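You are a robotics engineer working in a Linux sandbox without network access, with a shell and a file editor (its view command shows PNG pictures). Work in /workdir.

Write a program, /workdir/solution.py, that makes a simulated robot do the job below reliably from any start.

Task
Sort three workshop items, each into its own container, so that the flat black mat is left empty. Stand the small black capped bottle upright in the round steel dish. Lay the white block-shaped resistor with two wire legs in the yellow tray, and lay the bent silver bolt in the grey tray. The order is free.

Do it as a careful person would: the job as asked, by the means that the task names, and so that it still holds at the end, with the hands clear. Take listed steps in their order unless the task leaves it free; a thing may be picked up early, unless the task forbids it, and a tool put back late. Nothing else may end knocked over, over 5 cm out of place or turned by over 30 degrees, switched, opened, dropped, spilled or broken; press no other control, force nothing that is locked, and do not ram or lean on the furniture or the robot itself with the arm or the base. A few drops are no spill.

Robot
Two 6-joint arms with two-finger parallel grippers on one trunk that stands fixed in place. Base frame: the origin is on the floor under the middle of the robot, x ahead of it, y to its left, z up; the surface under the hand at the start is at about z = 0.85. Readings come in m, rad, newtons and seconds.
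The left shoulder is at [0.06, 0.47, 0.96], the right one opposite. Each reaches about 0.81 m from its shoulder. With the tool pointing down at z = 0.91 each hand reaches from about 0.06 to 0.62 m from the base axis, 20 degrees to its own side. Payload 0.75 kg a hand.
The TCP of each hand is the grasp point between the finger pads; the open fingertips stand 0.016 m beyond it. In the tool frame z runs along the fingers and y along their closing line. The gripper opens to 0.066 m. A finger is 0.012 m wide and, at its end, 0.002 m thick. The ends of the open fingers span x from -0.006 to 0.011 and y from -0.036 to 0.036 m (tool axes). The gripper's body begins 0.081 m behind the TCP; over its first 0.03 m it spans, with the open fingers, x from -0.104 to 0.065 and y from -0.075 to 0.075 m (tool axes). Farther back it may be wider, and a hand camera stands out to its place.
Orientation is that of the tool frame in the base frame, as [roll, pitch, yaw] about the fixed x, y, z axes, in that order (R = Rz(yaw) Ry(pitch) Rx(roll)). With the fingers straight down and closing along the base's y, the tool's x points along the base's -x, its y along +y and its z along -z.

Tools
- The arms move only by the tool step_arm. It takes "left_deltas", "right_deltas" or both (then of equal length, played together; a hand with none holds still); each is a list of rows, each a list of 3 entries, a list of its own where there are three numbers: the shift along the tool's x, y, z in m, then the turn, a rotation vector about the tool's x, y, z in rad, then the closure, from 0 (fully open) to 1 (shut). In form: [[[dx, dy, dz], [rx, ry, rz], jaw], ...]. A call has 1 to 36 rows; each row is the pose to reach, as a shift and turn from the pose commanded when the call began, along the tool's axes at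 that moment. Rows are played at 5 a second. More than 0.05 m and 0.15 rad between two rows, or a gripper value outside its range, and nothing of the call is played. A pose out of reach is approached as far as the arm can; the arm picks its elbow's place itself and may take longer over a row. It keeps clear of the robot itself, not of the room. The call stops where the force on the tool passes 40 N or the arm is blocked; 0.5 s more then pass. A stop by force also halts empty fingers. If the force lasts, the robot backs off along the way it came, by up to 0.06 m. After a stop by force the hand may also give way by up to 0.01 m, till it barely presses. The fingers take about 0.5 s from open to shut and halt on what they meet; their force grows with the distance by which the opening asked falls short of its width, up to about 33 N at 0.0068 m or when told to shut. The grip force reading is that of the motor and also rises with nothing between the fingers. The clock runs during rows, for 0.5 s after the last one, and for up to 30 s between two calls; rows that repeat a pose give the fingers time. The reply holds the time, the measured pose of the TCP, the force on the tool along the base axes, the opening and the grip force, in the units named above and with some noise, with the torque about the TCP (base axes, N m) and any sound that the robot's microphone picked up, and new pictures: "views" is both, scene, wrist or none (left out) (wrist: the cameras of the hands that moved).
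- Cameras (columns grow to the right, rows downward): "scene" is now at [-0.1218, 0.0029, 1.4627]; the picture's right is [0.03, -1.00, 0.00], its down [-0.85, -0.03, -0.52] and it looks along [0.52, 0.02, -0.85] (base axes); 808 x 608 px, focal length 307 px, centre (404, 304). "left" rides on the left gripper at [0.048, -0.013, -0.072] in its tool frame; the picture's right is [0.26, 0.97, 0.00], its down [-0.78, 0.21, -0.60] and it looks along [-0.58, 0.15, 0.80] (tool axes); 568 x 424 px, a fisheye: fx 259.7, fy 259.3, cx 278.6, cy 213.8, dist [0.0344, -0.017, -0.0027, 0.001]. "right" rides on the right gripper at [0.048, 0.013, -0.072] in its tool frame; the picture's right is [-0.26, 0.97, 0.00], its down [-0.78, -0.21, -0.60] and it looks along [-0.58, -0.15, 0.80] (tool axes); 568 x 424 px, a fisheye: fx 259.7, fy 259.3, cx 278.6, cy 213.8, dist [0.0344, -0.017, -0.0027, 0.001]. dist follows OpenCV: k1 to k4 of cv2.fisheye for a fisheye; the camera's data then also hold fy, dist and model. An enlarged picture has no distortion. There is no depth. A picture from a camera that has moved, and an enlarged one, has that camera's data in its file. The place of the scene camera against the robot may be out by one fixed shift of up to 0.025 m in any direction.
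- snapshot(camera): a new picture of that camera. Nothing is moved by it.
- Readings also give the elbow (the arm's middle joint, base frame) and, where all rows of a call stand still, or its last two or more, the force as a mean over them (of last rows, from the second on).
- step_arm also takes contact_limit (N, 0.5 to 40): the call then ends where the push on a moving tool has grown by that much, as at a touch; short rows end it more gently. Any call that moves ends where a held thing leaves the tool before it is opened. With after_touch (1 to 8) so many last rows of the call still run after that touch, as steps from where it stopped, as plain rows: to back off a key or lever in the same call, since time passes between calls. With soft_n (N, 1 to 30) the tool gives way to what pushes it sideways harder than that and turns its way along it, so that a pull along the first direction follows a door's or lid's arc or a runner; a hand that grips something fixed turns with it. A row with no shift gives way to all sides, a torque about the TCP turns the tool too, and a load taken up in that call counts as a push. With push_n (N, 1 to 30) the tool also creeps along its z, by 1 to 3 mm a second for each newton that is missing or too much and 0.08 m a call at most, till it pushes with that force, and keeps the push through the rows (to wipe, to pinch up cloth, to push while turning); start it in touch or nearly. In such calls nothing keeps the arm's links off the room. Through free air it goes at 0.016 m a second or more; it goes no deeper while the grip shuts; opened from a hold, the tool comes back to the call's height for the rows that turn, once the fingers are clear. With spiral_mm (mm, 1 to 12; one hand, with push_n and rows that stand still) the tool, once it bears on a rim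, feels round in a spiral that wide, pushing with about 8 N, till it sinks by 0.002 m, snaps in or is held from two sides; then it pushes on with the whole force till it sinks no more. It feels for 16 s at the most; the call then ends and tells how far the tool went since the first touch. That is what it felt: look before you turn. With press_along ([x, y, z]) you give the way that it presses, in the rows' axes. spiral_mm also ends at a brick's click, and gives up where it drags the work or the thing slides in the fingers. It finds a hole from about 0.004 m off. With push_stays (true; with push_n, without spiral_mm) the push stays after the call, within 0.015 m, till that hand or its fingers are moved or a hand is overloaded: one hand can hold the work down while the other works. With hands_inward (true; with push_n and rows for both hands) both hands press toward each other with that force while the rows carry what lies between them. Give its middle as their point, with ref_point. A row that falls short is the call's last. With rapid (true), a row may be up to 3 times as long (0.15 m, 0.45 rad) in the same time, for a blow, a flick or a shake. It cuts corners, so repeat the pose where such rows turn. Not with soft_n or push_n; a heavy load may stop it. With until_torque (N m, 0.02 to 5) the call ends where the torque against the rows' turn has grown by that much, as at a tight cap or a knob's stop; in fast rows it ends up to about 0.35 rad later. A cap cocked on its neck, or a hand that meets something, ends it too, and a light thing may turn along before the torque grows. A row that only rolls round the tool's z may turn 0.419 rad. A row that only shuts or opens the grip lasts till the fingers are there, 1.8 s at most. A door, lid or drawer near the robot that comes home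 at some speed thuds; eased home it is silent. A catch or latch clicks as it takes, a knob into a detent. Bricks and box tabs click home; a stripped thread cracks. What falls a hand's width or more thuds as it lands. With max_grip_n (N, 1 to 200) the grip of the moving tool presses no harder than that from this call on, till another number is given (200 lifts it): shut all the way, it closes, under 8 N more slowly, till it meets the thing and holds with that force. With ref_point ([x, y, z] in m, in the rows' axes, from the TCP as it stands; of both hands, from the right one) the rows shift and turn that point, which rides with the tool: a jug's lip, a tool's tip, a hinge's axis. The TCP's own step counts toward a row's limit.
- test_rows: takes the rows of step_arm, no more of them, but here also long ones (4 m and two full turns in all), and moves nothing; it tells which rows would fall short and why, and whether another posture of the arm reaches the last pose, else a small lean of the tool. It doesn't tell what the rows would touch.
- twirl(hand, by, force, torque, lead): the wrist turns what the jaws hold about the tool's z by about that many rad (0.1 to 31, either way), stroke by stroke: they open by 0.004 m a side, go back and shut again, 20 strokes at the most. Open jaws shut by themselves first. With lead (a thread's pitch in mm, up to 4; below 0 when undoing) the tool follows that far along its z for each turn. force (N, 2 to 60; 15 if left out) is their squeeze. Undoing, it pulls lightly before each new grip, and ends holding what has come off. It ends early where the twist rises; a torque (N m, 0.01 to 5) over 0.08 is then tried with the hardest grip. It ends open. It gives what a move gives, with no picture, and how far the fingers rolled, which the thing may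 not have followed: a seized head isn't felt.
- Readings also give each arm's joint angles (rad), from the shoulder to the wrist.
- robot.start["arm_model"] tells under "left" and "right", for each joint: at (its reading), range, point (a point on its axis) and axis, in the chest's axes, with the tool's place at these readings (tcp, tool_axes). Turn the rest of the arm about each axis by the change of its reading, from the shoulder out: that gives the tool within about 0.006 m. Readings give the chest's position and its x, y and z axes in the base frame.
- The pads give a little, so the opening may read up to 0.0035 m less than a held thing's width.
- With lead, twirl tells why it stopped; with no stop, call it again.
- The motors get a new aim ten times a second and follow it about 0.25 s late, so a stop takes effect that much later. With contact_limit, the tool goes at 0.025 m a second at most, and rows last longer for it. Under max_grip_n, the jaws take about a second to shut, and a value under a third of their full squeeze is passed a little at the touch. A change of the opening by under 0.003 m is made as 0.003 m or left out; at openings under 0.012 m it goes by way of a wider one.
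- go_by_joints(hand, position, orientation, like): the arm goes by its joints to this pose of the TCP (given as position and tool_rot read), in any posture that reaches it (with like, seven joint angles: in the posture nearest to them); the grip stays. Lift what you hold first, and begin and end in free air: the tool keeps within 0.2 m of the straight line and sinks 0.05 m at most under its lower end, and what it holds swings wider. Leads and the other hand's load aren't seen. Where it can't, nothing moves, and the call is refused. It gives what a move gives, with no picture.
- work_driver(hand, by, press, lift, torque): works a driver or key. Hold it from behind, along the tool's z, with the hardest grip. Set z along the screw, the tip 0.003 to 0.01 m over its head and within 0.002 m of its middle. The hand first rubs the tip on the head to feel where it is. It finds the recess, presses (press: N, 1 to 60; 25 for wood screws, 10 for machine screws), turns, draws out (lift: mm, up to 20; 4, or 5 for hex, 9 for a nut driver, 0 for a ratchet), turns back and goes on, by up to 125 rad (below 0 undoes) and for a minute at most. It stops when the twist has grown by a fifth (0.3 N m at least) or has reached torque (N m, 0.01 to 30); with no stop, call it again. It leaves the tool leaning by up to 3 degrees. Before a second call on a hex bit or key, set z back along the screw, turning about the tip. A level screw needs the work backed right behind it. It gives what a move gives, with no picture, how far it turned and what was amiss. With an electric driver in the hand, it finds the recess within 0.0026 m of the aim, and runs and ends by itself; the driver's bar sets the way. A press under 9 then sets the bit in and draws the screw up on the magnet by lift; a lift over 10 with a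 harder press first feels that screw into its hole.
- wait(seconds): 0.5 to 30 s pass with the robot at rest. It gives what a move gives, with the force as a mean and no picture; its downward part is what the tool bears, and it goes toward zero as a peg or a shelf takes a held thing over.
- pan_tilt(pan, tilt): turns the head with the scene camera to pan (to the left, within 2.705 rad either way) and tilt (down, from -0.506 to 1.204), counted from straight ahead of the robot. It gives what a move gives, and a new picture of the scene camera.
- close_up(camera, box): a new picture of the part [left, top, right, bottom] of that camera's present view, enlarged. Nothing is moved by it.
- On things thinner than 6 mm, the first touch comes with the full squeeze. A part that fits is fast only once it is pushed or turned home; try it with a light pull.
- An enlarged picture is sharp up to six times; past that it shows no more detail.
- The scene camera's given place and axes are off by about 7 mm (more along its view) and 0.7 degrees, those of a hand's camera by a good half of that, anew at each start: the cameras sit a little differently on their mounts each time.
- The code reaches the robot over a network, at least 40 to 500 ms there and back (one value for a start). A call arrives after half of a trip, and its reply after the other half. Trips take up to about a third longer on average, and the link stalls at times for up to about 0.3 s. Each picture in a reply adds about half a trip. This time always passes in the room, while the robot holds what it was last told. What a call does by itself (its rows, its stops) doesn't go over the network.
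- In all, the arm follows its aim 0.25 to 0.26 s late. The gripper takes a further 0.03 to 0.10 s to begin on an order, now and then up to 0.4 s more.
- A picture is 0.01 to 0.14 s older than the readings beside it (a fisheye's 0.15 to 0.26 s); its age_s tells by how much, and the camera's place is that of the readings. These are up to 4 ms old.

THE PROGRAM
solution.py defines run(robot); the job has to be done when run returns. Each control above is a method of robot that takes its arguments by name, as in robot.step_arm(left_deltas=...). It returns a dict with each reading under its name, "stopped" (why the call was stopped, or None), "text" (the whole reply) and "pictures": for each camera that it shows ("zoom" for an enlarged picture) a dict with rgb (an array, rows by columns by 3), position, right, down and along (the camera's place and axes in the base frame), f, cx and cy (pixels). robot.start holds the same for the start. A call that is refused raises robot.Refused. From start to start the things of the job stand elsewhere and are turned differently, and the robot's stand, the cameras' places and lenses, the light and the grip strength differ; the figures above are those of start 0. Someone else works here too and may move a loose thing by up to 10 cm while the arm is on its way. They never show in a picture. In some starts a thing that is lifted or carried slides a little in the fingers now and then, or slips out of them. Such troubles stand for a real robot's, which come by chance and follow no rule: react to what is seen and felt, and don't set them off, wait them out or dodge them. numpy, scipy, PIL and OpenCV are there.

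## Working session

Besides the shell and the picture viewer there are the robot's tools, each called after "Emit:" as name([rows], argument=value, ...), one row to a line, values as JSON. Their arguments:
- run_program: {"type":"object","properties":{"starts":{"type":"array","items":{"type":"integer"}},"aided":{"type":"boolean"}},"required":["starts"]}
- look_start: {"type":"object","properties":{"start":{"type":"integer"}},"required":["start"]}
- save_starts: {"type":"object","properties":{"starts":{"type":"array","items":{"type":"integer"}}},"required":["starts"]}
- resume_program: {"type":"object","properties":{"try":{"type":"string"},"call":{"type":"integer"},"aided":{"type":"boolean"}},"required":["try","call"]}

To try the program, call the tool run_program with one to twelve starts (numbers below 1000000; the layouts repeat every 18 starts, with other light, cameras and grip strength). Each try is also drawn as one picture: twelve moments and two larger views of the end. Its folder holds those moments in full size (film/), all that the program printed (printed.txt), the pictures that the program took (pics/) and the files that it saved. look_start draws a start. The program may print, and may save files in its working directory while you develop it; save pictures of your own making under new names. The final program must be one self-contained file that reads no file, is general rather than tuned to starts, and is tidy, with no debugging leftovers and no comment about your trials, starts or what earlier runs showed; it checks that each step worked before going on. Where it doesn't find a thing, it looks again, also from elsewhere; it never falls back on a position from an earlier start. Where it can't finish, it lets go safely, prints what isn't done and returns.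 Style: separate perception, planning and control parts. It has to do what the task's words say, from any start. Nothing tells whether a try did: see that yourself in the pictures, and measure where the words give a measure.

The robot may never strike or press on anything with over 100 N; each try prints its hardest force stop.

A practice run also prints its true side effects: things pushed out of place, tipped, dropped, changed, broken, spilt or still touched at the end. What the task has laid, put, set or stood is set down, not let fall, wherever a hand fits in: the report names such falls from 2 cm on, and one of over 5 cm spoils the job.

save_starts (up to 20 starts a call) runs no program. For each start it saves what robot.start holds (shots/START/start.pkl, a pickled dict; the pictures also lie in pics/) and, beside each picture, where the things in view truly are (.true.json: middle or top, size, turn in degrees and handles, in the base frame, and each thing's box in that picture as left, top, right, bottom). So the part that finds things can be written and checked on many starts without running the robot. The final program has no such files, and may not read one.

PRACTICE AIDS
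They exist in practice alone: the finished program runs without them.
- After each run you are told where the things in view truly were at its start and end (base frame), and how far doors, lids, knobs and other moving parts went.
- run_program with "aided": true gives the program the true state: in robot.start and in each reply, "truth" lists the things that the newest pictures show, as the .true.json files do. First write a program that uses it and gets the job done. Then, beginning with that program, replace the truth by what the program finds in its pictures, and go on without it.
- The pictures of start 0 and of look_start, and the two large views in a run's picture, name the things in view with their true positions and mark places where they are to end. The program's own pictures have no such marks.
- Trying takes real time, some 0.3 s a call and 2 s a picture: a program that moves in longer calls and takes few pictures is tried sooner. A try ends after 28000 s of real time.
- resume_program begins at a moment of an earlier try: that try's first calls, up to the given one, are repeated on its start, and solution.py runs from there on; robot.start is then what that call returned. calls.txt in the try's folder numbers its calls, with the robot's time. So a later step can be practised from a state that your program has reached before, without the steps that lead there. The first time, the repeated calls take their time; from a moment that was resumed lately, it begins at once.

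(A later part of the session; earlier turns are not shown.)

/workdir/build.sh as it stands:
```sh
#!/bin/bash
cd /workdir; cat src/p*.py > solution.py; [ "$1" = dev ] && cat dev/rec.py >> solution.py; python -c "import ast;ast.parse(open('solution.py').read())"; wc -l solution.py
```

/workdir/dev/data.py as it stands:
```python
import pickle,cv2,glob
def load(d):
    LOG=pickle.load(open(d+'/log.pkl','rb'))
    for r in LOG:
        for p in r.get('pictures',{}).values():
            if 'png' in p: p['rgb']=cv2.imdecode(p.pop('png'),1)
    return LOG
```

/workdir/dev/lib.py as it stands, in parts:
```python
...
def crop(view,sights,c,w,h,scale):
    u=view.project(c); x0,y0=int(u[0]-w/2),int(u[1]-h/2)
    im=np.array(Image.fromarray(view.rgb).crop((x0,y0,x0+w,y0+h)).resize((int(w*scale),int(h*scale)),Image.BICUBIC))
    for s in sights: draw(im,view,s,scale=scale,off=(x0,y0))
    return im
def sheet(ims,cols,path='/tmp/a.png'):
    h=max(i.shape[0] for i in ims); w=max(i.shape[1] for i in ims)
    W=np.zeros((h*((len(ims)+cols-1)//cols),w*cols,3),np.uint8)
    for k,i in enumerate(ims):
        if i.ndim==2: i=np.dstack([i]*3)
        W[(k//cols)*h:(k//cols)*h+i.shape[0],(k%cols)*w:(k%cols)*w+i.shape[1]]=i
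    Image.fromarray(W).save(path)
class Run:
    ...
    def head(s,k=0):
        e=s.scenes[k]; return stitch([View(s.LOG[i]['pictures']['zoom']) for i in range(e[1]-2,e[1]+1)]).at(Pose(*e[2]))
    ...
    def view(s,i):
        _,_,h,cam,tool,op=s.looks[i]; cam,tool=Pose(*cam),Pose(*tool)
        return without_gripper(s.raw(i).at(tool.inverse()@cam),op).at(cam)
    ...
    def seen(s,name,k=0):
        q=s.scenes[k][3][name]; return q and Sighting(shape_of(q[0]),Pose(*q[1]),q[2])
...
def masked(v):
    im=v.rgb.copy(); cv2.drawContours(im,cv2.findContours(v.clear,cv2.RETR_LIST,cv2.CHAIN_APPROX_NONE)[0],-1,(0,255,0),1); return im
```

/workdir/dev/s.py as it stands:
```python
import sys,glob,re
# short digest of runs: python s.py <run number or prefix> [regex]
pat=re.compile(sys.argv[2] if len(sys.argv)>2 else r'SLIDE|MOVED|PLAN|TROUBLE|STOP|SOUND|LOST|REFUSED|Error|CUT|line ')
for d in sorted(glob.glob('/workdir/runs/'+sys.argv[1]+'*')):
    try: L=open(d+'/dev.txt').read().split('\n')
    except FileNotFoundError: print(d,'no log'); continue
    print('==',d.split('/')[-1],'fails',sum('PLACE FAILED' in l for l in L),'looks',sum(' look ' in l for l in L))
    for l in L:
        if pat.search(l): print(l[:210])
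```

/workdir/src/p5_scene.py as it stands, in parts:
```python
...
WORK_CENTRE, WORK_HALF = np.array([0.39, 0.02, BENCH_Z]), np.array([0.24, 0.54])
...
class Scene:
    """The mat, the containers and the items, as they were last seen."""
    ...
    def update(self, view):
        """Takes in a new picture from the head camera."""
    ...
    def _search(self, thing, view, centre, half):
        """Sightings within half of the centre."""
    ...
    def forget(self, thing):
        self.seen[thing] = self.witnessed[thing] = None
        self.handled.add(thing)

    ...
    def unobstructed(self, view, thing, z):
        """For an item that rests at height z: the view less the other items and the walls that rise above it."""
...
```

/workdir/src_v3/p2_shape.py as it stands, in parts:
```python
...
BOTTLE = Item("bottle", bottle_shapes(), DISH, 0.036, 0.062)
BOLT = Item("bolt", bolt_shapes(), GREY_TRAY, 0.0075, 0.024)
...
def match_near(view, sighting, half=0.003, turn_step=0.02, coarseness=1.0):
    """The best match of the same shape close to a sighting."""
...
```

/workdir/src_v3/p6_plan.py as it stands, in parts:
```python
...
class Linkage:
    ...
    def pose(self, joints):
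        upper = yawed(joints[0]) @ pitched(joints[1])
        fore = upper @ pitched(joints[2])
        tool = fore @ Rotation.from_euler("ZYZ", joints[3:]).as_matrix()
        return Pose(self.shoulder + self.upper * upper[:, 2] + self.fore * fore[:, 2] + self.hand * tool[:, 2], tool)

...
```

```bash
cd /workdir; cat src/p1_cam.py src/p3_calib.py src/p4_map.py src/p7_ctl.py
```

```text
# ---------------------------------------------------------------------------------------------------
# Perception: cameras and colours
# ---------------------------------------------------------------------------------------------------

FISHEYE_FIELD = 1.08


class Grid:
    """A square-pixel raster on a level plane; rows run along x, columns along y."""

    def __init__(self, centre, half, pitch, z):
        self.count = 2 * np.ceil(np.broadcast_to(half, 2) / pitch).astype(int) + 1
        self.origin = np.asarray(centre[:2], float) - (self.count // 2) * pitch
        self.pitch, self.z = pitch, z

    def finer(self, times):
        """The same area with each cell split so many times both ways."""
        other = copy.copy(self)
        other.count, other.pitch = self.count * times, self.pitch / times
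        other.origin = self.origin - (self.pitch - other.pitch) / 2
        return other

    def shrink(self, image):
        """An image of a finer grid, averaged over this one's cells."""
        return cv2.resize(image, tuple(self.count[::-1]), interpolation=cv2.INTER_AREA)

    def points(self):
        rows, columns = np.indices(self.count)
        return self.to_world(np.stack([columns, rows], -1))

    def to_world(self, pixels):
        xy = self.origin + np.asarray(pixels)[..., ::-1] * self.pitch
        return np.concatenate([xy, np.full_like(xy[..., :1], self.z)], -1)

    def to_pixels(self, points):
        return ((np.asarray(points)[..., :2] - self.origin) / self.pitch)[..., ::-1]


class View:
    """A picture with its camera model (pinhole or fisheye) and a mask of the pixels that show the room."""

    def __init__(self, picture):
        self.rgb = picture["rgb"]
        axes = np.array([picture["right"], picture["down"], picture["along"]]).T
        self.pose = Pose(np.array(picture["position"], float), Rotation.from_matrix(axes).as_matrix())
        self.focal = np.array([picture["f"], picture.get("fy", picture["f"])], float)
        self.centre = np.array([picture["cx"], picture["cy"]], float)
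        self.fisheye = picture.get("dist")
        self.clear = np.ones(self.rgb.shape[:2], np.uint8)
        if self.fisheye is not None:
            off_axis = np.linalg.norm((np.indices(self.clear.shape[::-1]).T - self.centre) / self.focal, axis=-1)
            self.clear[off_axis > FISHEYE_FIELD] = 0

    @property
    def looks_down(self):
        return self.pose.R[2, 2] < -0.15

    def at(self, pose):
        other = copy.copy(self)
        other.pose = pose
        return other

    def covered_by(self, parts, margin=0):
        """The mask of the pixels that the convex parts hide, widened by so many pixels."""
        mask = np.zeros_like(self.clear)
        for part in parts:
            pixels = np.clip(self.project(part), -4000, 4000)
            cv2.fillConvexPoly(mask, cv2.convexHull(np.rint(pixels).astype(np.int32)), 1)
        return grow(mask, margin) if margin else mask

    def limited_to(self, mask):
        other = copy.copy(self)
        other.clear = self.clear & mask
        return other

    def without(self, parts, margin=2):
        return self.limited_to(~self.covered_by(parts, margin))

    def project(self, points):
        local = (np.asarray(points) - self.pose.p) @ self.pose.R
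        if self.fisheye is None:
            return local[..., :2] / np.maximum(local[..., 2:], 1e-6) * self.focal + self.centre
        off_axis = np.maximum(np.linalg.norm(local[..., :2], axis=-1, keepdims=True), 1e-9)
        angle = np.minimum(np.arctan2(off_axis, local[..., 2:]), 1.6)
        stretch = np.polyval([*self.fisheye[::-1], 1.0], angle * angle)
        return local[..., :2] / off_axis * angle * stretch * self.focal + self.centre

    def sample(self, image, points):
        """The values of an image of this view's size at the pixels that show a raster of points."""
        return cv2.remap(image, self.project(points).astype(np.float32), None, cv2.INTER_LINEAR).astype(np.float32)

    def onto_plane(self, points, z):
        """Where the points appear on the level plane at height z, seen from this camera."""
        rays = np.asarray(points) - self.pose.p
        return self.pose.p + rays * ((z - self.pose.p[2]) / np.minimum(rays[..., 2:], -1e-3))

    def from_above(self, grid):
        """The picture laid onto the grid, and the mask of what it shows there."""
        points = grid.points()
        pixels = self.project(points).astype(np.float32)
        middle = points[len(points) // 2, points.shape[1] // 2]
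        blur = 0.4 * grid.pitch * self.focal[0] / length(middle - self.pose.p)
        source = cv2.GaussianBlur(self.rgb, (0, 0), blur) if blur > 0.6 else self.rgb
        return (cv2.remap(source, pixels, None, cv2.INTER_LINEAR).astype(np.float32),
                cv2.remap(self.clear, pixels, None, cv2.INTER_NEAREST).astype(np.float32))


def stitch(views):
    """One wide view out of equally enlarged parts of the same camera's picture."""
    whole = copy.copy(views[0])
    whole.centre = np.max([view.centre for view in views], axis=0)
    size = np.max([whole.centre - view.centre + view.rgb.shape[1::-1] for view in views], axis=0).astype(int)
    total, weight = np.zeros((size[1], size[0], 3), np.float32), np.zeros((size[1], size[0]), np.float32)
    for view in views:
        scale = whole.focal / view.focal
        warp = np.c_[np.diag(scale), whole.centre - scale * view.centre]
        inward = cv2.distanceTransform(np.pad(view.clear, 1), cv2.DIST_L1, 3)[1:-1, 1:-1] - 0.99
        share = cv2.warpAffine(inward, warp, tuple(size)) ** 2
        total += share[..., None] * cv2.warpAffine(view.rgb, warp, tuple(size), flags=cv2.INTER_CUBIC,
                                                   borderMode=cv2.BORDER_REPLICATE)
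        weight += share
    whole.rgb = np.rint(total / np.maximum(weight, 1e-9)[..., None]).astype(np.uint8)
    whole.clear = (weight > 0).astype(np.uint8)
    return whole


def disc(radius):
    size = 2 * max(1, round(radius)) + 1
    return cv2.getStructuringElement(cv2.MORPH_ELLIPSE, (size, size))


def grow(mask, pixels):
    return cv2.dilate(mask, disc(pixels))


def warmth(rgb):
    return (rgb[..., 0] - rgb[..., 2]) / (rgb.max(-1) + 12)


def hue(rgb):
    """0 for red, 1 for yellow."""
    return (rgb[..., 1] - rgb[..., 2]) / np.maximum(rgb[..., 0] - rgb[..., 2], 8)


def saturation(rgb):
    return (rgb.max(-1) - rgb.min(-1)) / (rgb.max(-1) + 12)


def neutral(rgb):
    return ramp(saturation(rgb), 0.33, 0.2)


def dark_neutral(rgb):
    return np.maximum(neutral(rgb) * ramp(rgb[..., 1], 175, 145), ramp(rgb.max(-1), 60, 35))


def light_neutral(rgb):
    return neutral(rgb) * (0.7 * ramp(rgb[..., 1], 15, 35) + 0.3 * ramp(rgb[..., 1], 90, 140))


def yellow(rgb):
    return ramp(hue(rgb), 0.52, 0.64) * ramp(warmth(rgb), 0.2, 0.33)


def wood(rgb, least_warmth=0.25):
    return (warmth(rgb) > least_warmth) & (hue(rgb) < 0.64) & (rgb[..., 0] > 65)


def pallor(rgb):
    return rgb.min(-1) / 255


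def white(rgb):
    return ramp(rgb.min(-1), 90, 180) * ramp(saturation(rgb), 0.36, 0.14)


# ---------------------------------------------------------------------------------------------------
# Perception: where the cameras truly are
# ---------------------------------------------------------------------------------------------------

def refit(view, points, pixels, directions, prior, spread):
    """Moves the camera till the points meet their pixels, each along its direction (scaled by 1 / noise).

    spread is how far the camera may lie from the prior pose: a shift and a turn. Returns the moved view
    and the points' misses in units of their noise.
    """
    unit = np.repeat(spread, 3)

    def misses(step):
        return np.sum((view.at(prior.nudged(step * unit)).project(points) - pixels) * directions, axis=1)

    def cost(step):
        miss = misses(step)
        return np.r_[np.sign(miss) * 2 * np.sqrt(np.log1p(miss ** 2 / 4)), step]

    start = np.r_[view.pose.p - prior.p, turn_vector(view.pose.R @ prior.R.T)] / unit
    step = least_squares(cost, start + 1e-3, diff_step=1e-3, max_nfev=40).x
    return view.at(prior.nudged(step * unit)), np.abs(misses(step))


def find_edges(view, edges, reach):
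    """Points along straight edges, the pixels where the picture brightens most across them, and the normals.

    An edge is its two ends and a point on its dark side.
    """
    found = []
    red = cv2.GaussianBlur(view.rgb[..., 0].astype(np.float32), (0, 0), 0.7)
    across, along = np.arange(-reach, reach + 0.5, 0.5), np.arange(-2, 3)
    for start, end, dark in edges:
        points = start + np.linspace(0.08, 0.92, 20)[:, None] * (end - start)
        pixels = view.project(points)
        tangent = view.project(points + 0.01 * (end - start)) - pixels
        tangent /= np.linalg.norm(tangent, axis=1, keepdims=True)
        normal = tangent[:, ::-1] * [1, -1]
        normal *= np.sign(np.sum((pixels - view.project(dark)) * normal))
        probes = (pixels[:, None, None] + across[:, None, None] * normal[:, None, None]
                  + along[:, None] * tangent[:, None, None])
        profile = cv2.remap(red, probes.reshape(len(points), -1, 2).astype(np.float32), None, cv2.INTER_LINEAR,
                            borderMode=cv2.BORDER_REPLICATE).reshape(probes.shape[:3]).mean(2)
        rise = np.gradient(profile, axis=1)
        darkness = ramp(np.maximum.accumulate(profile, axis=1), 255, 60)
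        rows, best = np.arange(len(points)), (rise * darkness)[:, 1:-1].argmax(1) + 1
        best = np.clip(best + np.array([rise[rows, np.clip(best + k, 0, len(across) - 1)]
                                        for k in range(-2, 3)]).argmax(0) - 2, 1, len(across) - 2)
        offset = across[best] + 0.5 * peak_offset(*(rise[rows, best + k] for k in (-1, 0, 1)))
        clear = rise[rows, best] > 2.5
        found.append((points[clear], (pixels + offset[:, None] * normal)[clear], normal[clear]))
    return [np.vstack(column) for column in zip(*found)]


def fit_to_edges(view, edges, spread, reach):
    """The view with its camera moved so that known edges fall into place, and the share of them that do."""
    prior = view.pose
    for search, noise in ((reach, reach / 4), (reach / 2, 1.0), (3, 0.4)):
        points, pixels, normals = find_edges(view, edges, search)
        view, misses = refit(view, points, pixels, normals / noise, prior, spread)
    return view, np.sum(misses < 2.5) / (20 * len(edges))


def true_head_view(view, mat):
    """Corrects the head camera's height and tilt by the known size of the mat."""
    edges, half = [], MAT_SIZE / 2 - [MAT_EDGE_ROUNDING, 0, 0]
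    for outward in np.array([[1, 0, 0], [0, 1, 0], [-1, 0, 0], [0, -1, 0]]):
        middle, along = outward * half, np.cross(UP, outward) * half
        if (view.pose.p - mat.apply(middle)) @ mat.R @ outward < 0:
            middle = middle + MAT_SIZE * UP
        edges.append(mat.apply([middle - along, middle + along, middle - 0.02 * outward]))
    fitted, share = fit_to_edges(view, edges, (0.03, 0.025), 14)
    if share < 0.5:
        return view
    twist = yawed(turn_vector(view.pose.R @ fitted.pose.R.T)[2])
    return view.at(Pose(np.r_[view.pose.p[:2], fitted.pose.p[2]], twist @ fitted.pose.R))


def finger_edges(opening):
    """The straight edges near the two fingertips, in the tool frame."""
    edges = []
    for side in (-1, 1):
        front, back, back_root, outer, outer_root = (np.array(
            [[8.64, -0.11, 16], [-1.21, -0.11, 16], [-11.13, 2.62, -12], [8.64, 1.86, 16], [12.68, 10.61, -4]]
        ) / 1000 + [0, opening / 2, 0]) * [1, side, 1]
        dark = (front + back + back_root + outer_root) / 4
        edges += [(front, back, dark), (back, back_root, dark), (outer, outer_root, dark)]
    return edges


def fit_mount(view, opening):
    """Where a hand camera sits on its tool, from a view of the fingers placed in the tool frame; or None."""
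    edges = finger_edges(opening)
    points = np.vstack([np.linspace(start, end, 10)[1:-1] for start, end, _ in edges])
    normals = []
    for start, end, dark in map(view.project, map(np.array, edges)):
        normal = (end - start)[::-1] * [1, -1] / length(end - start)
        normals += [normal * np.sign((start - dark) @ normal)] * 8
    shifts = np.array(list(itertools.product(np.linspace(-0.009, 0.009, 19), repeat=3)))
    pixels = view.project(points - shifts[:, None])
    darkness = ramp(cv2.GaussianBlur(view.rgb.max(2).astype(np.float32), (0, 0), 1.5), 150, 70)
    inner, outer = (cv2.remap(darkness, (pixels + step * np.array(normals)).astype(np.float32), None,
                              cv2.INTER_LINEAR, borderMode=cv2.BORDER_REPLICATE) for step in (-4, 4))
    rough = view.at(view.pose.shifted(shifts[(inner - outer).mean(1).argmax()]))
    fitted, share = fit_to_edges(rough, edges, (0.004, 0.006), 10)
    return fitted.pose if share > 0.65 else None


def without_gripper(view, opening):
    """A hand camera's view, placed in the tool frame, less the fingers and the corners that they come from."""
    other = copy.copy(view)
    other.clear = view.clear.copy()
    rows, columns = view.clear.shape
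    for finger, column in zip(finger_parts(opening), (0, columns)):
        pixels = np.vstack([view.project(finger[finger[:, 2] > -0.062]), [column, rows]])
        outline = cv2.convexHull(np.rint(pixels).astype(np.int32))
        cv2.fillConvexPoly(other.clear, outline, 0)
        cv2.polylines(other.clear, [outline], True, 0, 5)
    return other


def grain(view, grid):
    """The wood's pattern on the grid with even contrast, zero off the wood, and the mask of the wood."""
    rgb, clear = view.from_above(grid)
    mask = cv2.morphologyEx(wood(rgb, 0.17).astype(np.float32), cv2.MORPH_CLOSE, np.ones((3, 3)))
    mask = cv2.erode(mask * clear, np.ones((5, 5)))

    def smooth(values, sigma):
        return (cv2.GaussianBlur(values * mask, (0, 0), sigma)
                / np.maximum(cv2.GaussianBlur(mask, (0, 0), sigma), 1e-3))

    shade = np.log(np.maximum(rgb @ np.float32([1, 2, -1.5]), 0) + 30)    # less blue: less glare
    detail = smooth(shade, 0.9) - smooth(shade, 4)
    return mask * detail / np.sqrt(smooth(detail ** 2, 8) + 1e-4), mask


class BenchMap:
    """The bench top as the head camera sees it; places other views by their wood grain."""

    def __init__(self, view):
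        self.view = view

    def _correlations(self, view, pitch, reach):
        """Patches of wood: their places as the view has them, and how well they match the map when shifted."""
        half, shifts = 16, round(reach / pitch)
        foot = view.pose.p + 0.04 * view.pose.R[:, 2]
        span = np.clip(1.8 * (view.pose.p[2] - BENCH_Z), 0.2, 0.32)
        grid = Grid(foot, span, pitch, BENCH_Z)
        seen, mask = grain(view, grid)
        known, known_mask = grain(self.view, Grid(foot, (grid.count // 2 + shifts - 0.5) * pitch, pitch, BENCH_Z))
        places, scores = [], []
        for row, column in itertools.product(*(range(half, count - half, 20) for count in grid.count)):
            patch = np.s_[row - half:row + half + 1, column - half:column + half + 1]
            window = np.s_[row - half:row + half + 1 + 2 * shifts, column - half:column + half + 1 + 2 * shifts]
            if mask[patch].mean() > 0.6 and known_mask[window].mean() > 0.4:
                places.append(grid.to_world((column, row)))
                scores.append(cv2.matchTemplate(known[window], seen[patch], cv2.TM_CCORR)
                              / (np.sum(seen[patch] ** 2) + 0.2 * seen[patch].size))
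        return np.array(places), np.array(scores)

    def _search(self, view, spread):
        """Among poses that fit the best matches of a few patches, the one that suits all patches best."""
        pitch = np.clip(0.009 * (view.pose.p[2] - BENCH_Z), 0.0012, 0.002)
        places, scores = self._correlations(view, pitch, 0.042)
        if len(places) < 8:
            return view
        count, middle, unit = len(places), scores.shape[1] // 2, np.repeat(spread, 3)
        rays = (places - view.pose.p) @ view.pose.R
        slopes = np.stack([view.at(moved := view.pose.nudged(1e-3 * step)).onto_plane(moved.apply(rays), BENCH_Z)
                           - places for step in np.diag(unit)], -1)[:, :2] / (1e-3 * pitch)
        peaks = np.array(np.unravel_index(scores.reshape(count, -1).argmax(1), scores.shape[1:])).T - middle
        chance = np.maximum(scores.max((1, 2)), 0.01) ** 3
        chosen = np.random.default_rng(0).choice(count, (4000, 3), p=chance / chance.sum())
        system, wanted = slopes[chosen].reshape(-1, 6, 6), peaks[chosen].reshape(-1, 6, 1)
        steps = np.linalg.solve(system.transpose(0, 2, 1) @ system + np.eye(6),
                                system.transpose(0, 2, 1) @ wanted)[..., 0]
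        cells = np.rint(np.einsum("pij,hj->ihp", slopes, steps)).astype(int) + middle + 1
        tolerant = np.pad([grow(score, 1) for score in scores], ((0, 0), (1, 1), (1, 1)))
        support = tolerant[(np.arange(count), *np.clip(cells, 0, 2 * middle + 2))].sum(1)
        return view.at(view.pose.nudged(steps[np.argmax(support - 0.1 * np.sum(steps ** 2, 1))] * unit))

    def _polish(self, view, prior, spread, pitch, reach):
        """Fits the pose to the patches' best matches; also gives the share of the patches that agree with it."""
        points, pixels, directions = [], [], []
        places, scores = self._correlations(view, pitch, reach)
        for place, score in zip(places, scores):
            row, column = np.unravel_index(score.argmax(), score.shape)
            if score.max() < 0.3 or min(row, column) == 0 or max(row, column) == len(score) - 1:
                continue
            near = score[row - 1:row + 2, column - 1:column + 2]
            mixed = (near[2, 2] + near[0, 0] - near[0, 2] - near[2, 0]) / 4
            bends, axes = np.linalg.eigh(-np.array([[np.diff(near[:, 1], 2)[0], mixed],
                                                    [mixed, np.diff(near[1], 2)[0]]]))
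            if bends[0] < 0.004:
                continue
            slope = np.array([near[2, 1] - near[0, 1], near[1, 2] - near[1, 0]]) / 2
            shift = np.array([row, column]) - len(score) // 2 + np.clip(axes @ (slope @ axes / bends), -1, 1)
            pixel = view.project(place)
            to_cells = np.linalg.inv((view.project(place + pitch * np.eye(3)[:2]) - pixel).T)
            for bend, axis in zip(bends, axes.T):
                points.append(place + np.r_[shift * pitch, 0])
                pixels.append(pixel)
                directions.append(axis @ to_cells * min(3.0, 8 * np.sqrt(bend)))
        if len(points) < 12:
            return view, 0
        view, misses = refit(view, np.array(points), np.array(pixels), np.array(directions), prior, spread)
        return view, np.sum(misses.reshape(-1, 2).max(1) < 2) / np.clip(len(places), 16, 70)

    def place(self, view, spread):
        """The view with its camera where it truly is, or None; spread tells how far off it may be."""
        prior = view.pose
        view = self._search(view, spread)
        for pitch, reach in ((0.0016, 0.008), (0.0011, 0.004)):
            view, agreeing = self._polish(view, prior, spread, pitch, reach)
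        return view if agreeing > 0.42 else None


# ---------------------------------------------------------------------------------------------------
# Control
# ---------------------------------------------------------------------------------------------------

SIDES = {"left": 1, "right": -1}
SAFE_Z = 0.98


class Friction:
    """How far each joint's command has to lead the joint before it moves, backward and forward."""

    def __init__(self, linkage):
        self.linkage = linkage
        self.learned = np.zeros((2, 6))

    def lead(self, joints, forward):
        """The upper arm sags under its weight, the more the farther out the wrist is."""
        lever = length(self.linkage.wrist(self.linkage.pose(joints))[:2]) - 0.45
        usual = np.array([[-2.3, -37 - 81 * lever, -14, -1.5, -3, -3], [2.3, -5.5 - 41 * lever, -0.5, 1.5, 3, 3]])
        return (usual / 1000 + self.learned)[forward.astype(int), np.arange(6)]

    def learn(self, joints, forward, moved, lead):
        """Takes in the lead at which the joints that were to move have come to rest."""
        surprise = np.clip(lead - self.lead(joints, forward), -0.012, 0.012) * moved
        self.learned += np.where([~forward, forward], 0.9, 0.4) * surprise


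class Arm:
    """One arm with its gripper. Poses are true ones; the readings are off by a bias that pictures reveal."""

    def __init__(self, robot, hand):
        self.robot, self.hand = robot, hand
        self.linkage = Linkage(robot.start["arm_model"][hand], robot.start["chest position"])
        self.friction = Friction(self.linkage)
        self.bias = Pose.flat(0, 0, 0)
        self._read(robot.start)
        self.command, self.asked_opening = self.reading, self.opening

    def _read(self, reply):
        self.reply = reply
        self.reading = Pose(np.array(reply[self.hand + "_position"]),
                            Rotation.from_euler("xyz", reply[self.hand + "_tool_rot"]).as_matrix())
        self.opening = reply[self.hand + "_opening"]
        self.lift = reply.get(self.hand + "_mean force", reply[self.hand + "_wrist_force"])[2]

    @property
    def pose(self):
        return Pose(self.reading.p + self.bias.p, self.bias.R @ self.reading.R)

    def is_at(self, pose):
        self.bias = Pose(pose.p - self.reading.p, pose.R @ self.reading.R.T)

    def _as_read(self, pose):
        return self.linkage.within(LONGEST_SPAN + 0.01, Pose(pose.p - self.bias.p, self.bias.R.T @ pose.R))

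    def _play(self, commands):
        """Plays commanded poses as rows; tells whether all of them were played."""
        jaw = float(np.clip(1 - self.asked_opening / FULL_OPENING, 0, 1))
        steps = [self.command.inverse() @ command for command in commands]
        rows = [[step.p.tolist(), turn_vector(step.R).tolist(), jaw] for step in steps]
        try:
            self._read(self.robot.step_arm(**{self.hand + "_deltas": rows}))
        except self.robot.Refused as refusal:
            print(f"The {self.hand} arm did not move: {refusal}")
            return False
        cut_short = bool(self.reply["stopped"]) or "is now the measured" in self.reply["text"]
        self.command = self.reading if cut_short else commands[-1]
        return not cut_short

    def _schedule(self, poses, pace):
        """Joint angles for each row along the poses, starting and ending gently."""
        corners = np.array([self.linkage.joints(pose) for pose in (self.reading, *map(self._as_read, poses))])
        corners[1:] = np.clip(corners[1:], Linkage.LOWEST - 0.1, Linkage.HIGHEST + 0.1)
        ends = [self.linkage.pose(joints) for joints in corners]
        way = np.cumsum([0] + [max(a.distance(b) / pace, a.angle(b) / 0.1, 1e-6) for a, b in itertools.pairwise(ends)])
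        count = int(np.ceil(way[-1])) + (2 if way[-1] > 1 else 0)
        speeds = np.minimum(np.minimum(np.arange(count) + 1, count - np.arange(count)) / 3, 1)
        marks = np.cumsum(np.r_[0, speeds]) / speeds.sum() * way[-1]
        return np.array([np.interp(marks, way, column) for column in corners.T]).T

    def move(self, *poses, pace=0.022, learn=True):
        """Goes through the poses, each joint led by what its friction takes; tells whether it got to the end."""
        path = self._schedule(poses, pace)
        lead = self.linkage.joints(self.command) - path[0]
        anchor, forward, moved, commands = path[0].copy(), np.zeros(6, bool), np.zeros(6, bool), []
        for joints in path[1:]:
            going = np.abs(joints - anchor) > 0.0012
            forward = np.where(going, joints > anchor, forward)
            anchor, moved = np.where(going, joints, anchor), moved | going
            lead = np.where(moved, self.friction.lead(joints, forward), lead)
            commands.append(self.linkage.pose(joints + lead))
        commands += commands[-1:] * 2
        while commands:
            batch, commands = (commands, []) if len(commands) <= 30 else (commands[:26], commands[26:])
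            if not self._play(batch):
                return False
        if learn:
            joints = self.linkage.joints(self.reading)
            self.friction.learn(joints, forward, moved, self.linkage.joints(self.command) - joints)
        return True

    def lower(self, height):
        """Creeps straight down till the tool is at the height or touches something; tells whether it touched."""
        start, free, aim, stops = self.pose, np.clip(self.lift, 4.0, 8.0), self.pose.p[2], 0
        while (left := self.pose.p[2] - height) > 0.0005:
            aim = min(aim, self.pose.p[2]) - min(0.7 * left + 0.0003, 0.003)
            stops += not self.move(start.raised(aim - start.p[2]), pace=0.003, learn=False)
            lag = self.pose.p[2] - aim
            if stops > 1 or lag > 0.008 or self.lift > free + 5 and lag > min(left, 0.0035):
                return True
        return False

    def set_opening(self, opening):
        self.asked_opening = opening
        self._play([self.command] * 4)

    def park(self):
        """Goes up and out to the side, where it hides nothing of the bench from the head camera."""
        rest = Pose(np.array([0.27, 0.52 * SIDES[self.hand], 1.1]), TOOL_DOWN)
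        for _ in range(4):
            if self._rise() and self.move(*straight_route(self.linkage, self.pose, rest), pace=0.028):
                break
        self._anchor()

    def _rise(self):
        rise = SAFE_Z - self.pose.p[2]
        return rise < 0.01 or self.move(self.pose.raised(rise / 2),
                                        self.linkage.within(EASY_SPAN, self.pose.raised(rise)), pace=0.012)

    def _anchor(self):
        """Makes sure of the commanded pose, which is not among the readings."""
        pose = self.reading
        orientation = Rotation.from_matrix(pose.R).as_euler("xyz").tolist()
        try:
            self._read(self.robot.go_by_joints(hand=self.hand, position=pose.p.tolist(), orientation=orientation))
            self.command = pose
        except self.robot.Refused as refusal:
            print(f"The {self.hand} arm stays as it is: {refusal}")


class HandCamera:
    """Takes pictures with an arm's camera and corrects the arm's pose by them."""

    def __init__(self, arm, bench):
        self.arm, self.bench, self.mount = arm, bench, None
        self.on_map = False    # whether the last picture could be matched to the map

    def calibrate(self):
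        """Finds where the camera sits on the tool, from a picture of the fingers over the bench."""
        arm = self.arm
        for x, y in ((0.27, 0.44), (0.24, 0.38), (0.3, 0.5), (0.3, 0.3), (0.22, 0.2)):
            arm.move(Pose(np.array([x, y * SIDES[arm.hand], 1.0]), TOOL_DOWN))
            view = View(arm.robot.close_up(camera=arm.hand, box=[150, 90, 410, 285])["pictures"]["zoom"])
            self.mount = fit_mount(view.at(arm.reading.inverse() @ view.pose), arm.opening)
            if self.mount:
                self.look()
                return
        raise Trouble(f"the {arm.hand} camera doesn't make out its fingers")

    def look(self):
        arm = self.arm
        view = View(arm.robot.snapshot(camera=arm.hand)["pictures"][arm.hand]).at(self.mount)
        view = without_gripper(view, arm.opening)
        placed = self.bench.place(view.at(arm.pose @ self.mount), (0.02, 0.07))
        self.on_map = placed is not None
        if placed:
            arm.is_at(placed.pose @ self.mount.inverse())
        return view.at(arm.pose @ self.mount)


class HeadCamera:
    """Takes sharp, wide pictures of the bench, always from the same place."""

    def __init__(self, robot):
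        self.robot, self.pose = robot, None
        self.whole = View(robot.pan_tilt(pan=0.0, tilt=0.9)["pictures"]["scene"])

    def look(self):
        half = np.array([0.37, 0.2775]) * self.whole.focal
        middles = self.whole.project(WORK_CENTRE - [0.03, 0, 0]) + np.outer([-0.5, 0, 0.5], [self.whole.focal[0], 0])
        boxes = np.rint(np.c_[middles - half, middles + half]).astype(int).tolist()
        view = stitch([View(self.robot.close_up(camera="scene", box=box)["pictures"]["zoom"]) for box in boxes])
        if self.pose is None:
            mat = surest(candidates(view, MAT.shape, WORK_CENTRE, WORK_HALF))
            self.pose = true_head_view(view, mat.pose).pose if mat else view.pose
        return view.at(self.pose)
```

```bash
cd /workdir; ./build.sh dev
```

```text
1779 solution.py
```

Emit:
run_program(starts=[139], aided=true)

```text
start 139: the program ran to its end; ended at 234 s after 135 calls; force stops 0; side effects: none; picture: runs/021_start139/film.png
truly, at the start (base frame, m): flux bottle middle [0.45, 0.03, 0.887], turned -90.0 degrees; dish top [0.377, 0.162, 0.864], turned 6.0 degrees; power resistor middle [0.37, 0.029, 0.863], turned -137.0 degrees; parts tray top [0.358, -0.149, 0.852], turned 14.0 degrees; bent bolt middle [0.4, -0.035, 0.863], turned -90.0 degrees; scrap tray top [0.313, -0.264, 0.852], turned -152.0 degrees; steel parts dish middle [0.377, 0.162, 0.871], turned 6.0 degrees; flux bottle cap middle [0.45, 0.03, 0.911], turned -90.0 degrees; capacitor middle [0.334, -0.168, 0.857], turned 6.0 degrees; capacitor middle [0.325, -0.141, 0.857], turned 19.0 degrees; parts tray middle [0.358, -0.149, 0.86], turned 14.0 degrees; control knob middle [0.381, -0.128, 0.86], turned 14.0 degrees; brass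 standoff middle [0.385, -0.159, 0.854], turned 34.0 degrees; scrap tray middle [0.313, -0.264, 0.86], turned -152.0 degrees; new carbon filter middle [0.41, 0.0, 0.854], turned -90.0 degrees; ribbon cable middle [0.519, 0.1, 0.866], turned to -0.0 degrees (shut 0.0, open 40.0)
truly, at the end (base frame, m): flux bottle middle [0.38, 0.16, 0.892], turned -89.0 degrees; dish top [0.377, 0.162, 0.864], turned 6.0 degrees; power resistor middle [0.363, -0.148, 0.856], turned -172.0 degrees; parts tray top [0.358, -0.149, 0.852], turned 14.0 degrees; bent bolt middle [0.315, -0.26, 0.856], turned 114.0 degrees; scrap tray top [0.313, -0.264, 0.852], turned -152.0 degrees; board brush middle [0.416, -0.64, 0.858], turned -10.0 degrees; brass wool middle [0.538, -0.535, 0.871], slid to -0.0 (shut 0.0, open 0.012); scrap tray middle [0.313, -0.264, 0.86], turned -152.0 degrees; case lid middle [0.415, 0.73, 0.853], turned -78.0 degrees; brass wool pot middle [0.538, -0.535, 0.865], turned -90.0 degrees; spliced wire middle [0.52, -0.672, 0.852], turned -82.0 degrees; probe lead middle [0.587, 0.545, 0.863]; probe lead middle [0.587, 0.395, 0.863]; flux bottle cap middle [0.38, 0.16, 0.916], turned -89.0 degrees; solder dispenser middle [0.606, -0.405, 0.858], turned 10.0 degrees
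truly, parts that move: ribbon cable turns from 0 (shut) to 40 (open) degrees: -0 at the start, -0 to -0 on the way, -0 at the end; brass wool slides from 0 (shut) to 12 (open) mm: -0 at the start, -0 to -0 on the way, -0 at the end; output board turns from 0 (shut) to 40 (open) degrees: 0 at the start, 0 to 0 on the way, 0 at the end; wire loom turns from 0 (shut) to 40 (open) degrees: -0 at the start, -0 to -0 on the way, -0 at the end; wire loom turns from 0 (shut) to 40 (open) degrees: 0 at the start, 0 to 0 on the way, 0 at the end; wire loom turns from 0 (shut) to 40 (open) degrees: 0 at the start, 0 to 0 on the way, 0 at the end; ribbon cable turns from 0 (shut) to 40 (open) degrees: -0 at the start, -0 to -0 on the way, -0 at the end; ribbon cable turns from 0 (shut) to 40 (open) degrees: -0 at the start, -0 to -0 on the way, -0 at the end
Looking again: the bolt lies otherwise than it seemed.
Looking again: the resistor is no longer where it was.
Done: all three items are in their containers.
```

```bash
cd /workdir; ./build.sh; python dev/s.py 021 'SCENE|PLAN|TROUBLE|spot|follow|truth bent' | cut -c1-330; grep SCENE runs/021_start139/dev.txt
```

```text
1668 solution.py
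== 021_start139 fails 0 looks 34
[1 5s]    truth bent bolt [0.4, -0.035, 0.863] yaw -90.0 tilt 0 [0.857, 0.868]
[8 12s] SCENE steel 0 0.91 [366 161 850] y0; yellow 0 0.81 [ 349 -149  850] y14; grey 0 0.91 [ 306 -264  850] y28; black 0 0.85 [401   0 850] y180; bottle 0 0.74 [441  30 859] y0; bolt 0 0.70 [392 -33 859] y3; 
[8 12s] PLAN bottle left cost 0.27 0.27 lean 18 roll 0 steel dish [366.3 161.1 864. ] y0 op 0.062 shapes 0 0 cpu 0.3
[13 27s]   spot bottle 0 0.72 [-0.  0.  0.]
[14 27s]   follow  0.73 shift [ 0. -0.] 0.0deg
[16 30s]   follow  0.75 shift [-0.2 -0.1] 0.0deg
[18 32s]   follow  0.76 shift [-0.1  0.1] 0.0deg
[45 76s]   follow  0.47 shift [ 3.2 -1. ] 0.0deg
[50 82s] SCENE steel 0 0.79 [366 161 850] y0; yellow 0 0.80 [ 349 -149  850] y14; grey 0 0.91 [ 306 -264  850] y29; black 0 0.90 [400   0 850] y-180; bottle 0 0.80 [369 160 864] y0; bolt 0 0.69 [392 -33 859] y3
[50 82s] PLAN bolt right cost 0.54 0.12 lean 12 roll 0 grey tray [ 305.6 -264.4  852. ] y-151 op 0.024 shapes 0 0 cpu 0.2
[56 96s]   spot bolt 0 0.81 [-0.3  0.5  0. ]
[57 96s]   follow  0.80 shift [-0.1  0.6] 0.6deg
[59 99s]   follow  0.80 shift [-0.1  0. ] 0.0deg
[61 102s]   follow  0.80 shift [-0.2  0.2] 0.5deg
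[63 103s]   follow  0.81 shift [ 0.1 -0. ] -0.3deg
[67 110s]    truth bent bolt [0.401, -0.034, 0.863] yaw -90.0 tilt 0 [0.857, 0.868]
[68 111s]    truth bent bolt [0.401, -0.033, 0.863] yaw -90.0 tilt 4 [0.856, 0.871]
[69 117s]    truth bent bolt [0.323, -0.237, 0.887] yaw 132.0 tilt 4 [0.88, 0.895]
[70 119s]    truth bent bolt [0.316, -0.259, 0.887] yaw 115.0 tilt 1 [0.881, 0.893]
[73 122s]    truth bent bolt [0.314, -0.262, 0.879] yaw 115.0 tilt 1 [0.873, 0.885]
[75 124s]    truth bent bolt [0.314, -0.262, 0.868] yaw 115.0 tilt 1 [0.862, 0.874]
[77 127s]    truth bent bolt [0.314, -0.261, 0.864] yaw 115.0 tilt 1 [0.858, 0.87]
[78 128s]    truth bent bolt [0.314, -0.261, 0.86] yaw 115.0 tilt 1 [0.854, 0.866]
[80 132s]    truth bent bolt [0.315, -0.26, 0.856] yaw 114.0 tilt 0 [0.85, 0.861]
[82 134s]   follow LOST 0.27 shift [0.5 1.7] -0.3deg
[88 143s] SCENE steel 0 0.79 [366 161 850] y0; yellow 0 0.79 [ 349 -149  850] y14; grey 0 0.90 [ 306 -264  850] y29; black 0 0.93 [396   7 850] y180; bottle 0 0.80 [369 160 864] y0; bolt 0 0.59 [ 331 -252  852]
[88 143s] PLAN bolt right cost 0.40 0.03 lean 6 roll 0 grey tray [ 305.6 -264.4  852. ] y-151 op 0.024 shapes 0 0 cpu 0.3
[90 154s]   spot bolt 0 0.51 [-22.3 -11.1   0. ]
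[90 154s] TROUBLE the bolt lies otherwise than it seemed
[96 168s] SCENE steel 0 0.79 [366 161 850] y0; yellow 0 0.79 [ 349 -149  850] y14; grey 0 0.90 [ 306 -264  850] y29; black 0 0.93 [397   7 850] y179; bottle 0 0.80 [369 160 864] y0; bolt 0 0.58 [ 304 -262  852]
[96 168s] PLAN resistor right cost 0.24 0.60 lean 12 roll 0 yellow tray [ 352.3 -148.3  852. ] y8 op 0.026 shapes 0 0 cpu 0.2
[99 177s]   spot resistor None
[100 177s]   follow LOST 0.04 shift [-10.9  15. ] -9.1deg
[100 177s] TROUBLE the resistor is no longer where it was
[106 188s] SCENE steel 0 0.79 [366 161 850] y0; yellow 0 0.80 [ 349 -149  850] y14; grey 0 0.90 [ 306 -264  850] y29; black 0 0.93 [396   7 850] y179; bottle 0 0.80 [369 160 864] y0; bolt 0 0.58 [ 304 -262  852
[106 188s] PLAN resistor right cost 0.30 0.76 lean 18 roll 0 yellow tray [ 352.3 -148.3  852. ] y8 op 0.026 shapes 0 0 cpu 0.1
[109 198s]   spot resistor 0 0.48 [ 0.3 -0.3  0. ]
[110 198s]   follow  0.41 shift [ 0.3 -0.4] 0.3deg
[112 201s]   follow  0.50 shift [-0. -1.] 0.2deg
[114 203s]   follow  0.47 shift [-0.6 -0.4] 0.2deg
[129 225s]   follow  0.71 shift [3.3 0.9] -0.5deg
[135 234s] SCENE steel 0 0.79 [366 161 850] y0; yellow 0 0.79 [ 349 -149  850] y14; grey 0 0.90 [ 306 -264  850] y29; black 0 0.95 [396   7 850] y179; bottle 0 0.80 [369 160 864] y0; bolt 0 0.57 [ 305 -261  852
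[8 12s] SCENE steel 0 0.91 [366 161 850] y0; yellow 0 0.81 [ 349 -149  850] y14; grey 0 0.91 [ 306 -264  850] y28; black 0 0.85 [401   0 850] y180; bottle 0 0.74 [441  30 859] y0; bolt 0 0.70 [392 -33 859] y3; resistor 0 0.60 [360  29 859] y44 home [np.False_, np.False_, np.False_]
[50 82s] SCENE steel 0 0.79 [366 161 850] y0; yellow 0 0.80 [ 349 -149  850] y14; grey 0 0.91 [ 306 -264  850] y29; black 0 0.90 [400   0 850] y-180; bottle 0 0.80 [369 160 864] y0; bolt 0 0.69 [392 -33 859] y3; resistor 0 0.57 [360  29 859] y44 home [np.True_, np.False_, np.False_]
[88 143s] SCENE steel 0 0.79 [366 161 850] y0; yellow 0 0.79 [ 349 -149  850] y14; grey 0 0.90 [ 306 -264  850] y29; black 0 0.93 [396   7 850] y180; bottle 0 0.80 [369 160 864] y0; bolt 0 0.59 [ 331 -252  852] y23; resistor 0 0.55 [356  35 859] y43 home [np.True_, np.False_, np.False_]
[96 168s] SCENE steel 0 0.79 [366 161 850] y0; yellow 0 0.79 [ 349 -149  850] y14; grey 0 0.90 [ 306 -264  850] y29; black 0 0.93 [397   7 850] y179; bottle 0 0.80 [369 160 864] y0; bolt 0 0.58 [ 304 -262  852] y-153; resistor 0 0.56 [356  35 859] y43 home [np.True_, np.True_, np.False_]
[106 188s] SCENE steel 0 0.79 [366 161 850] y0; yellow 0 0.80 [ 349 -149  850] y14; grey 0 0.90 [ 306 -264  850] y29; black 0 0.93 [396   7 850] y179; bottle 0 0.80 [369 160 864] y0; bolt 0 0.58 [ 304 -262  852] y-153; resistor 0 0.53 [419  15 859] y40 home [np.True_, np.True_, np.False_]
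[135 234s] SCENE steel 0 0.79 [366 161 850] y0; yellow 0 0.79 [ 349 -149  850] y14; grey 0 0.90 [ 306 -264  850] y29; black 0 0.95 [396   7 850] y179; bottle 0 0.80 [369 160 864] y0; bolt 0 0.57 [ 305 -261  852] y-152; resistor 0 0.70 [ 355 -148  852] y8 home [np.True_, np.True_, np.True_]
```

```bash
cd /workdir/dev; cat > t70.py <<'E'
from lib import *
R=Run('139')
v=R.head(2); s=R.seen('bolt',2); s2=R.seen('bolt',3); g=R.seen('grey tray',2)
sc=Scene(R.head(0)); sc.handled|={BOTTLE,BOLT}; sc.update(R.head(1)); sc.forget(BOLT); sc.update(v)
u=sc.unobstructed(v,BOLT,0.852)
import copy
m=copy.copy(v); m.rgb=masked(u)
a=crop(v,[],g.pose.p,150,130,4); b=crop(m,[s,s2],g.pose.p,150,130,4); c=crop(R.head(0),[g],g.pose.p,150,130,4)
hv=R.view(82)
sheet([a,b,c,crop(hv,[s2],g.pose.p,300,260,2),crop(R.view(90),[s2],g.pose.p,300,260,2)],3)
for q in sc._search(BOLT,v,WORK_CENTRE,WORK_HALF): print(BOLT.shapes.index(q.shape),q.pose.p*1e3,np.degrees(q.pose.yaw),q.score, match_near(sc.unobstructed(sc.first,BOLT,q.pose.p[2]),q).score)
E
python t70.py
```

```text
0 [307.4   38.29 850.  ] -144.00270178573234 0.06047302484512329 0.1767120063304901
1 [308.27  32.58 850.  ] -136.1242969243294 0.11213179677724838 0.15827375650405884
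1 [325.31 -24.84 850.  ] 128.25833201981 0.025217264890670776 0.1570315659046173
0 [ 312.15 -159.82  852.  ] 148.00695370219785 -0.02371811866760254 0.6105701923370361
0 [ 322.04 -130.1   852.  ] -164.55932524838246 -0.0016821622848510742 0.5765536427497864
0 [ 332.65 -175.76  852.  ] -0.10787867152495793 -0.01211288571357727 0.47924870252609253
1 [ 312.5  -158.92  852.  ] 147.81097057641782 -0.023592054843902588 0.6269105076789856
1 [ 318.04 -131.37  852.  ] -164.01177497149231 -0.002344369888305664 0.5313361883163452
1 [ 335.61 -175.84  852.  ] 0.7594108433392989 -0.015351742506027222 0.5051116943359375
0 [ 330.67 -251.45  852.  ] 22.851571384423302 0.5918805003166199 0.0
0 [ 304.08 -261.59  852.  ] -153.15392115228147 0.5775104270069278 3.312968328827992e-05
0 [ 313.88 -240.28  852.  ] -81.81356360235807 0.5327926110476255 0.006474928930401802
1 [ 315.49 -242.38  852.  ] -87.13998173889915 0.5842473609372973 0.005938638933002949
1 [ 320.4  -269.11  852.  ] 93.81832229317435 0.5528815761208534 0.0038646087050437927
1 [ 335.73 -251.64  852.  ] 13.750987083139753 0.49985140562057495 0.0
0 [328.42  52.24 859.  ] 53.72740835675896 0.2581961452960968 0.20753294229507446
0 [334.33 -42.23 859.  ] 138.11122573884592 0.25265154242515564 0.18128584325313568
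```

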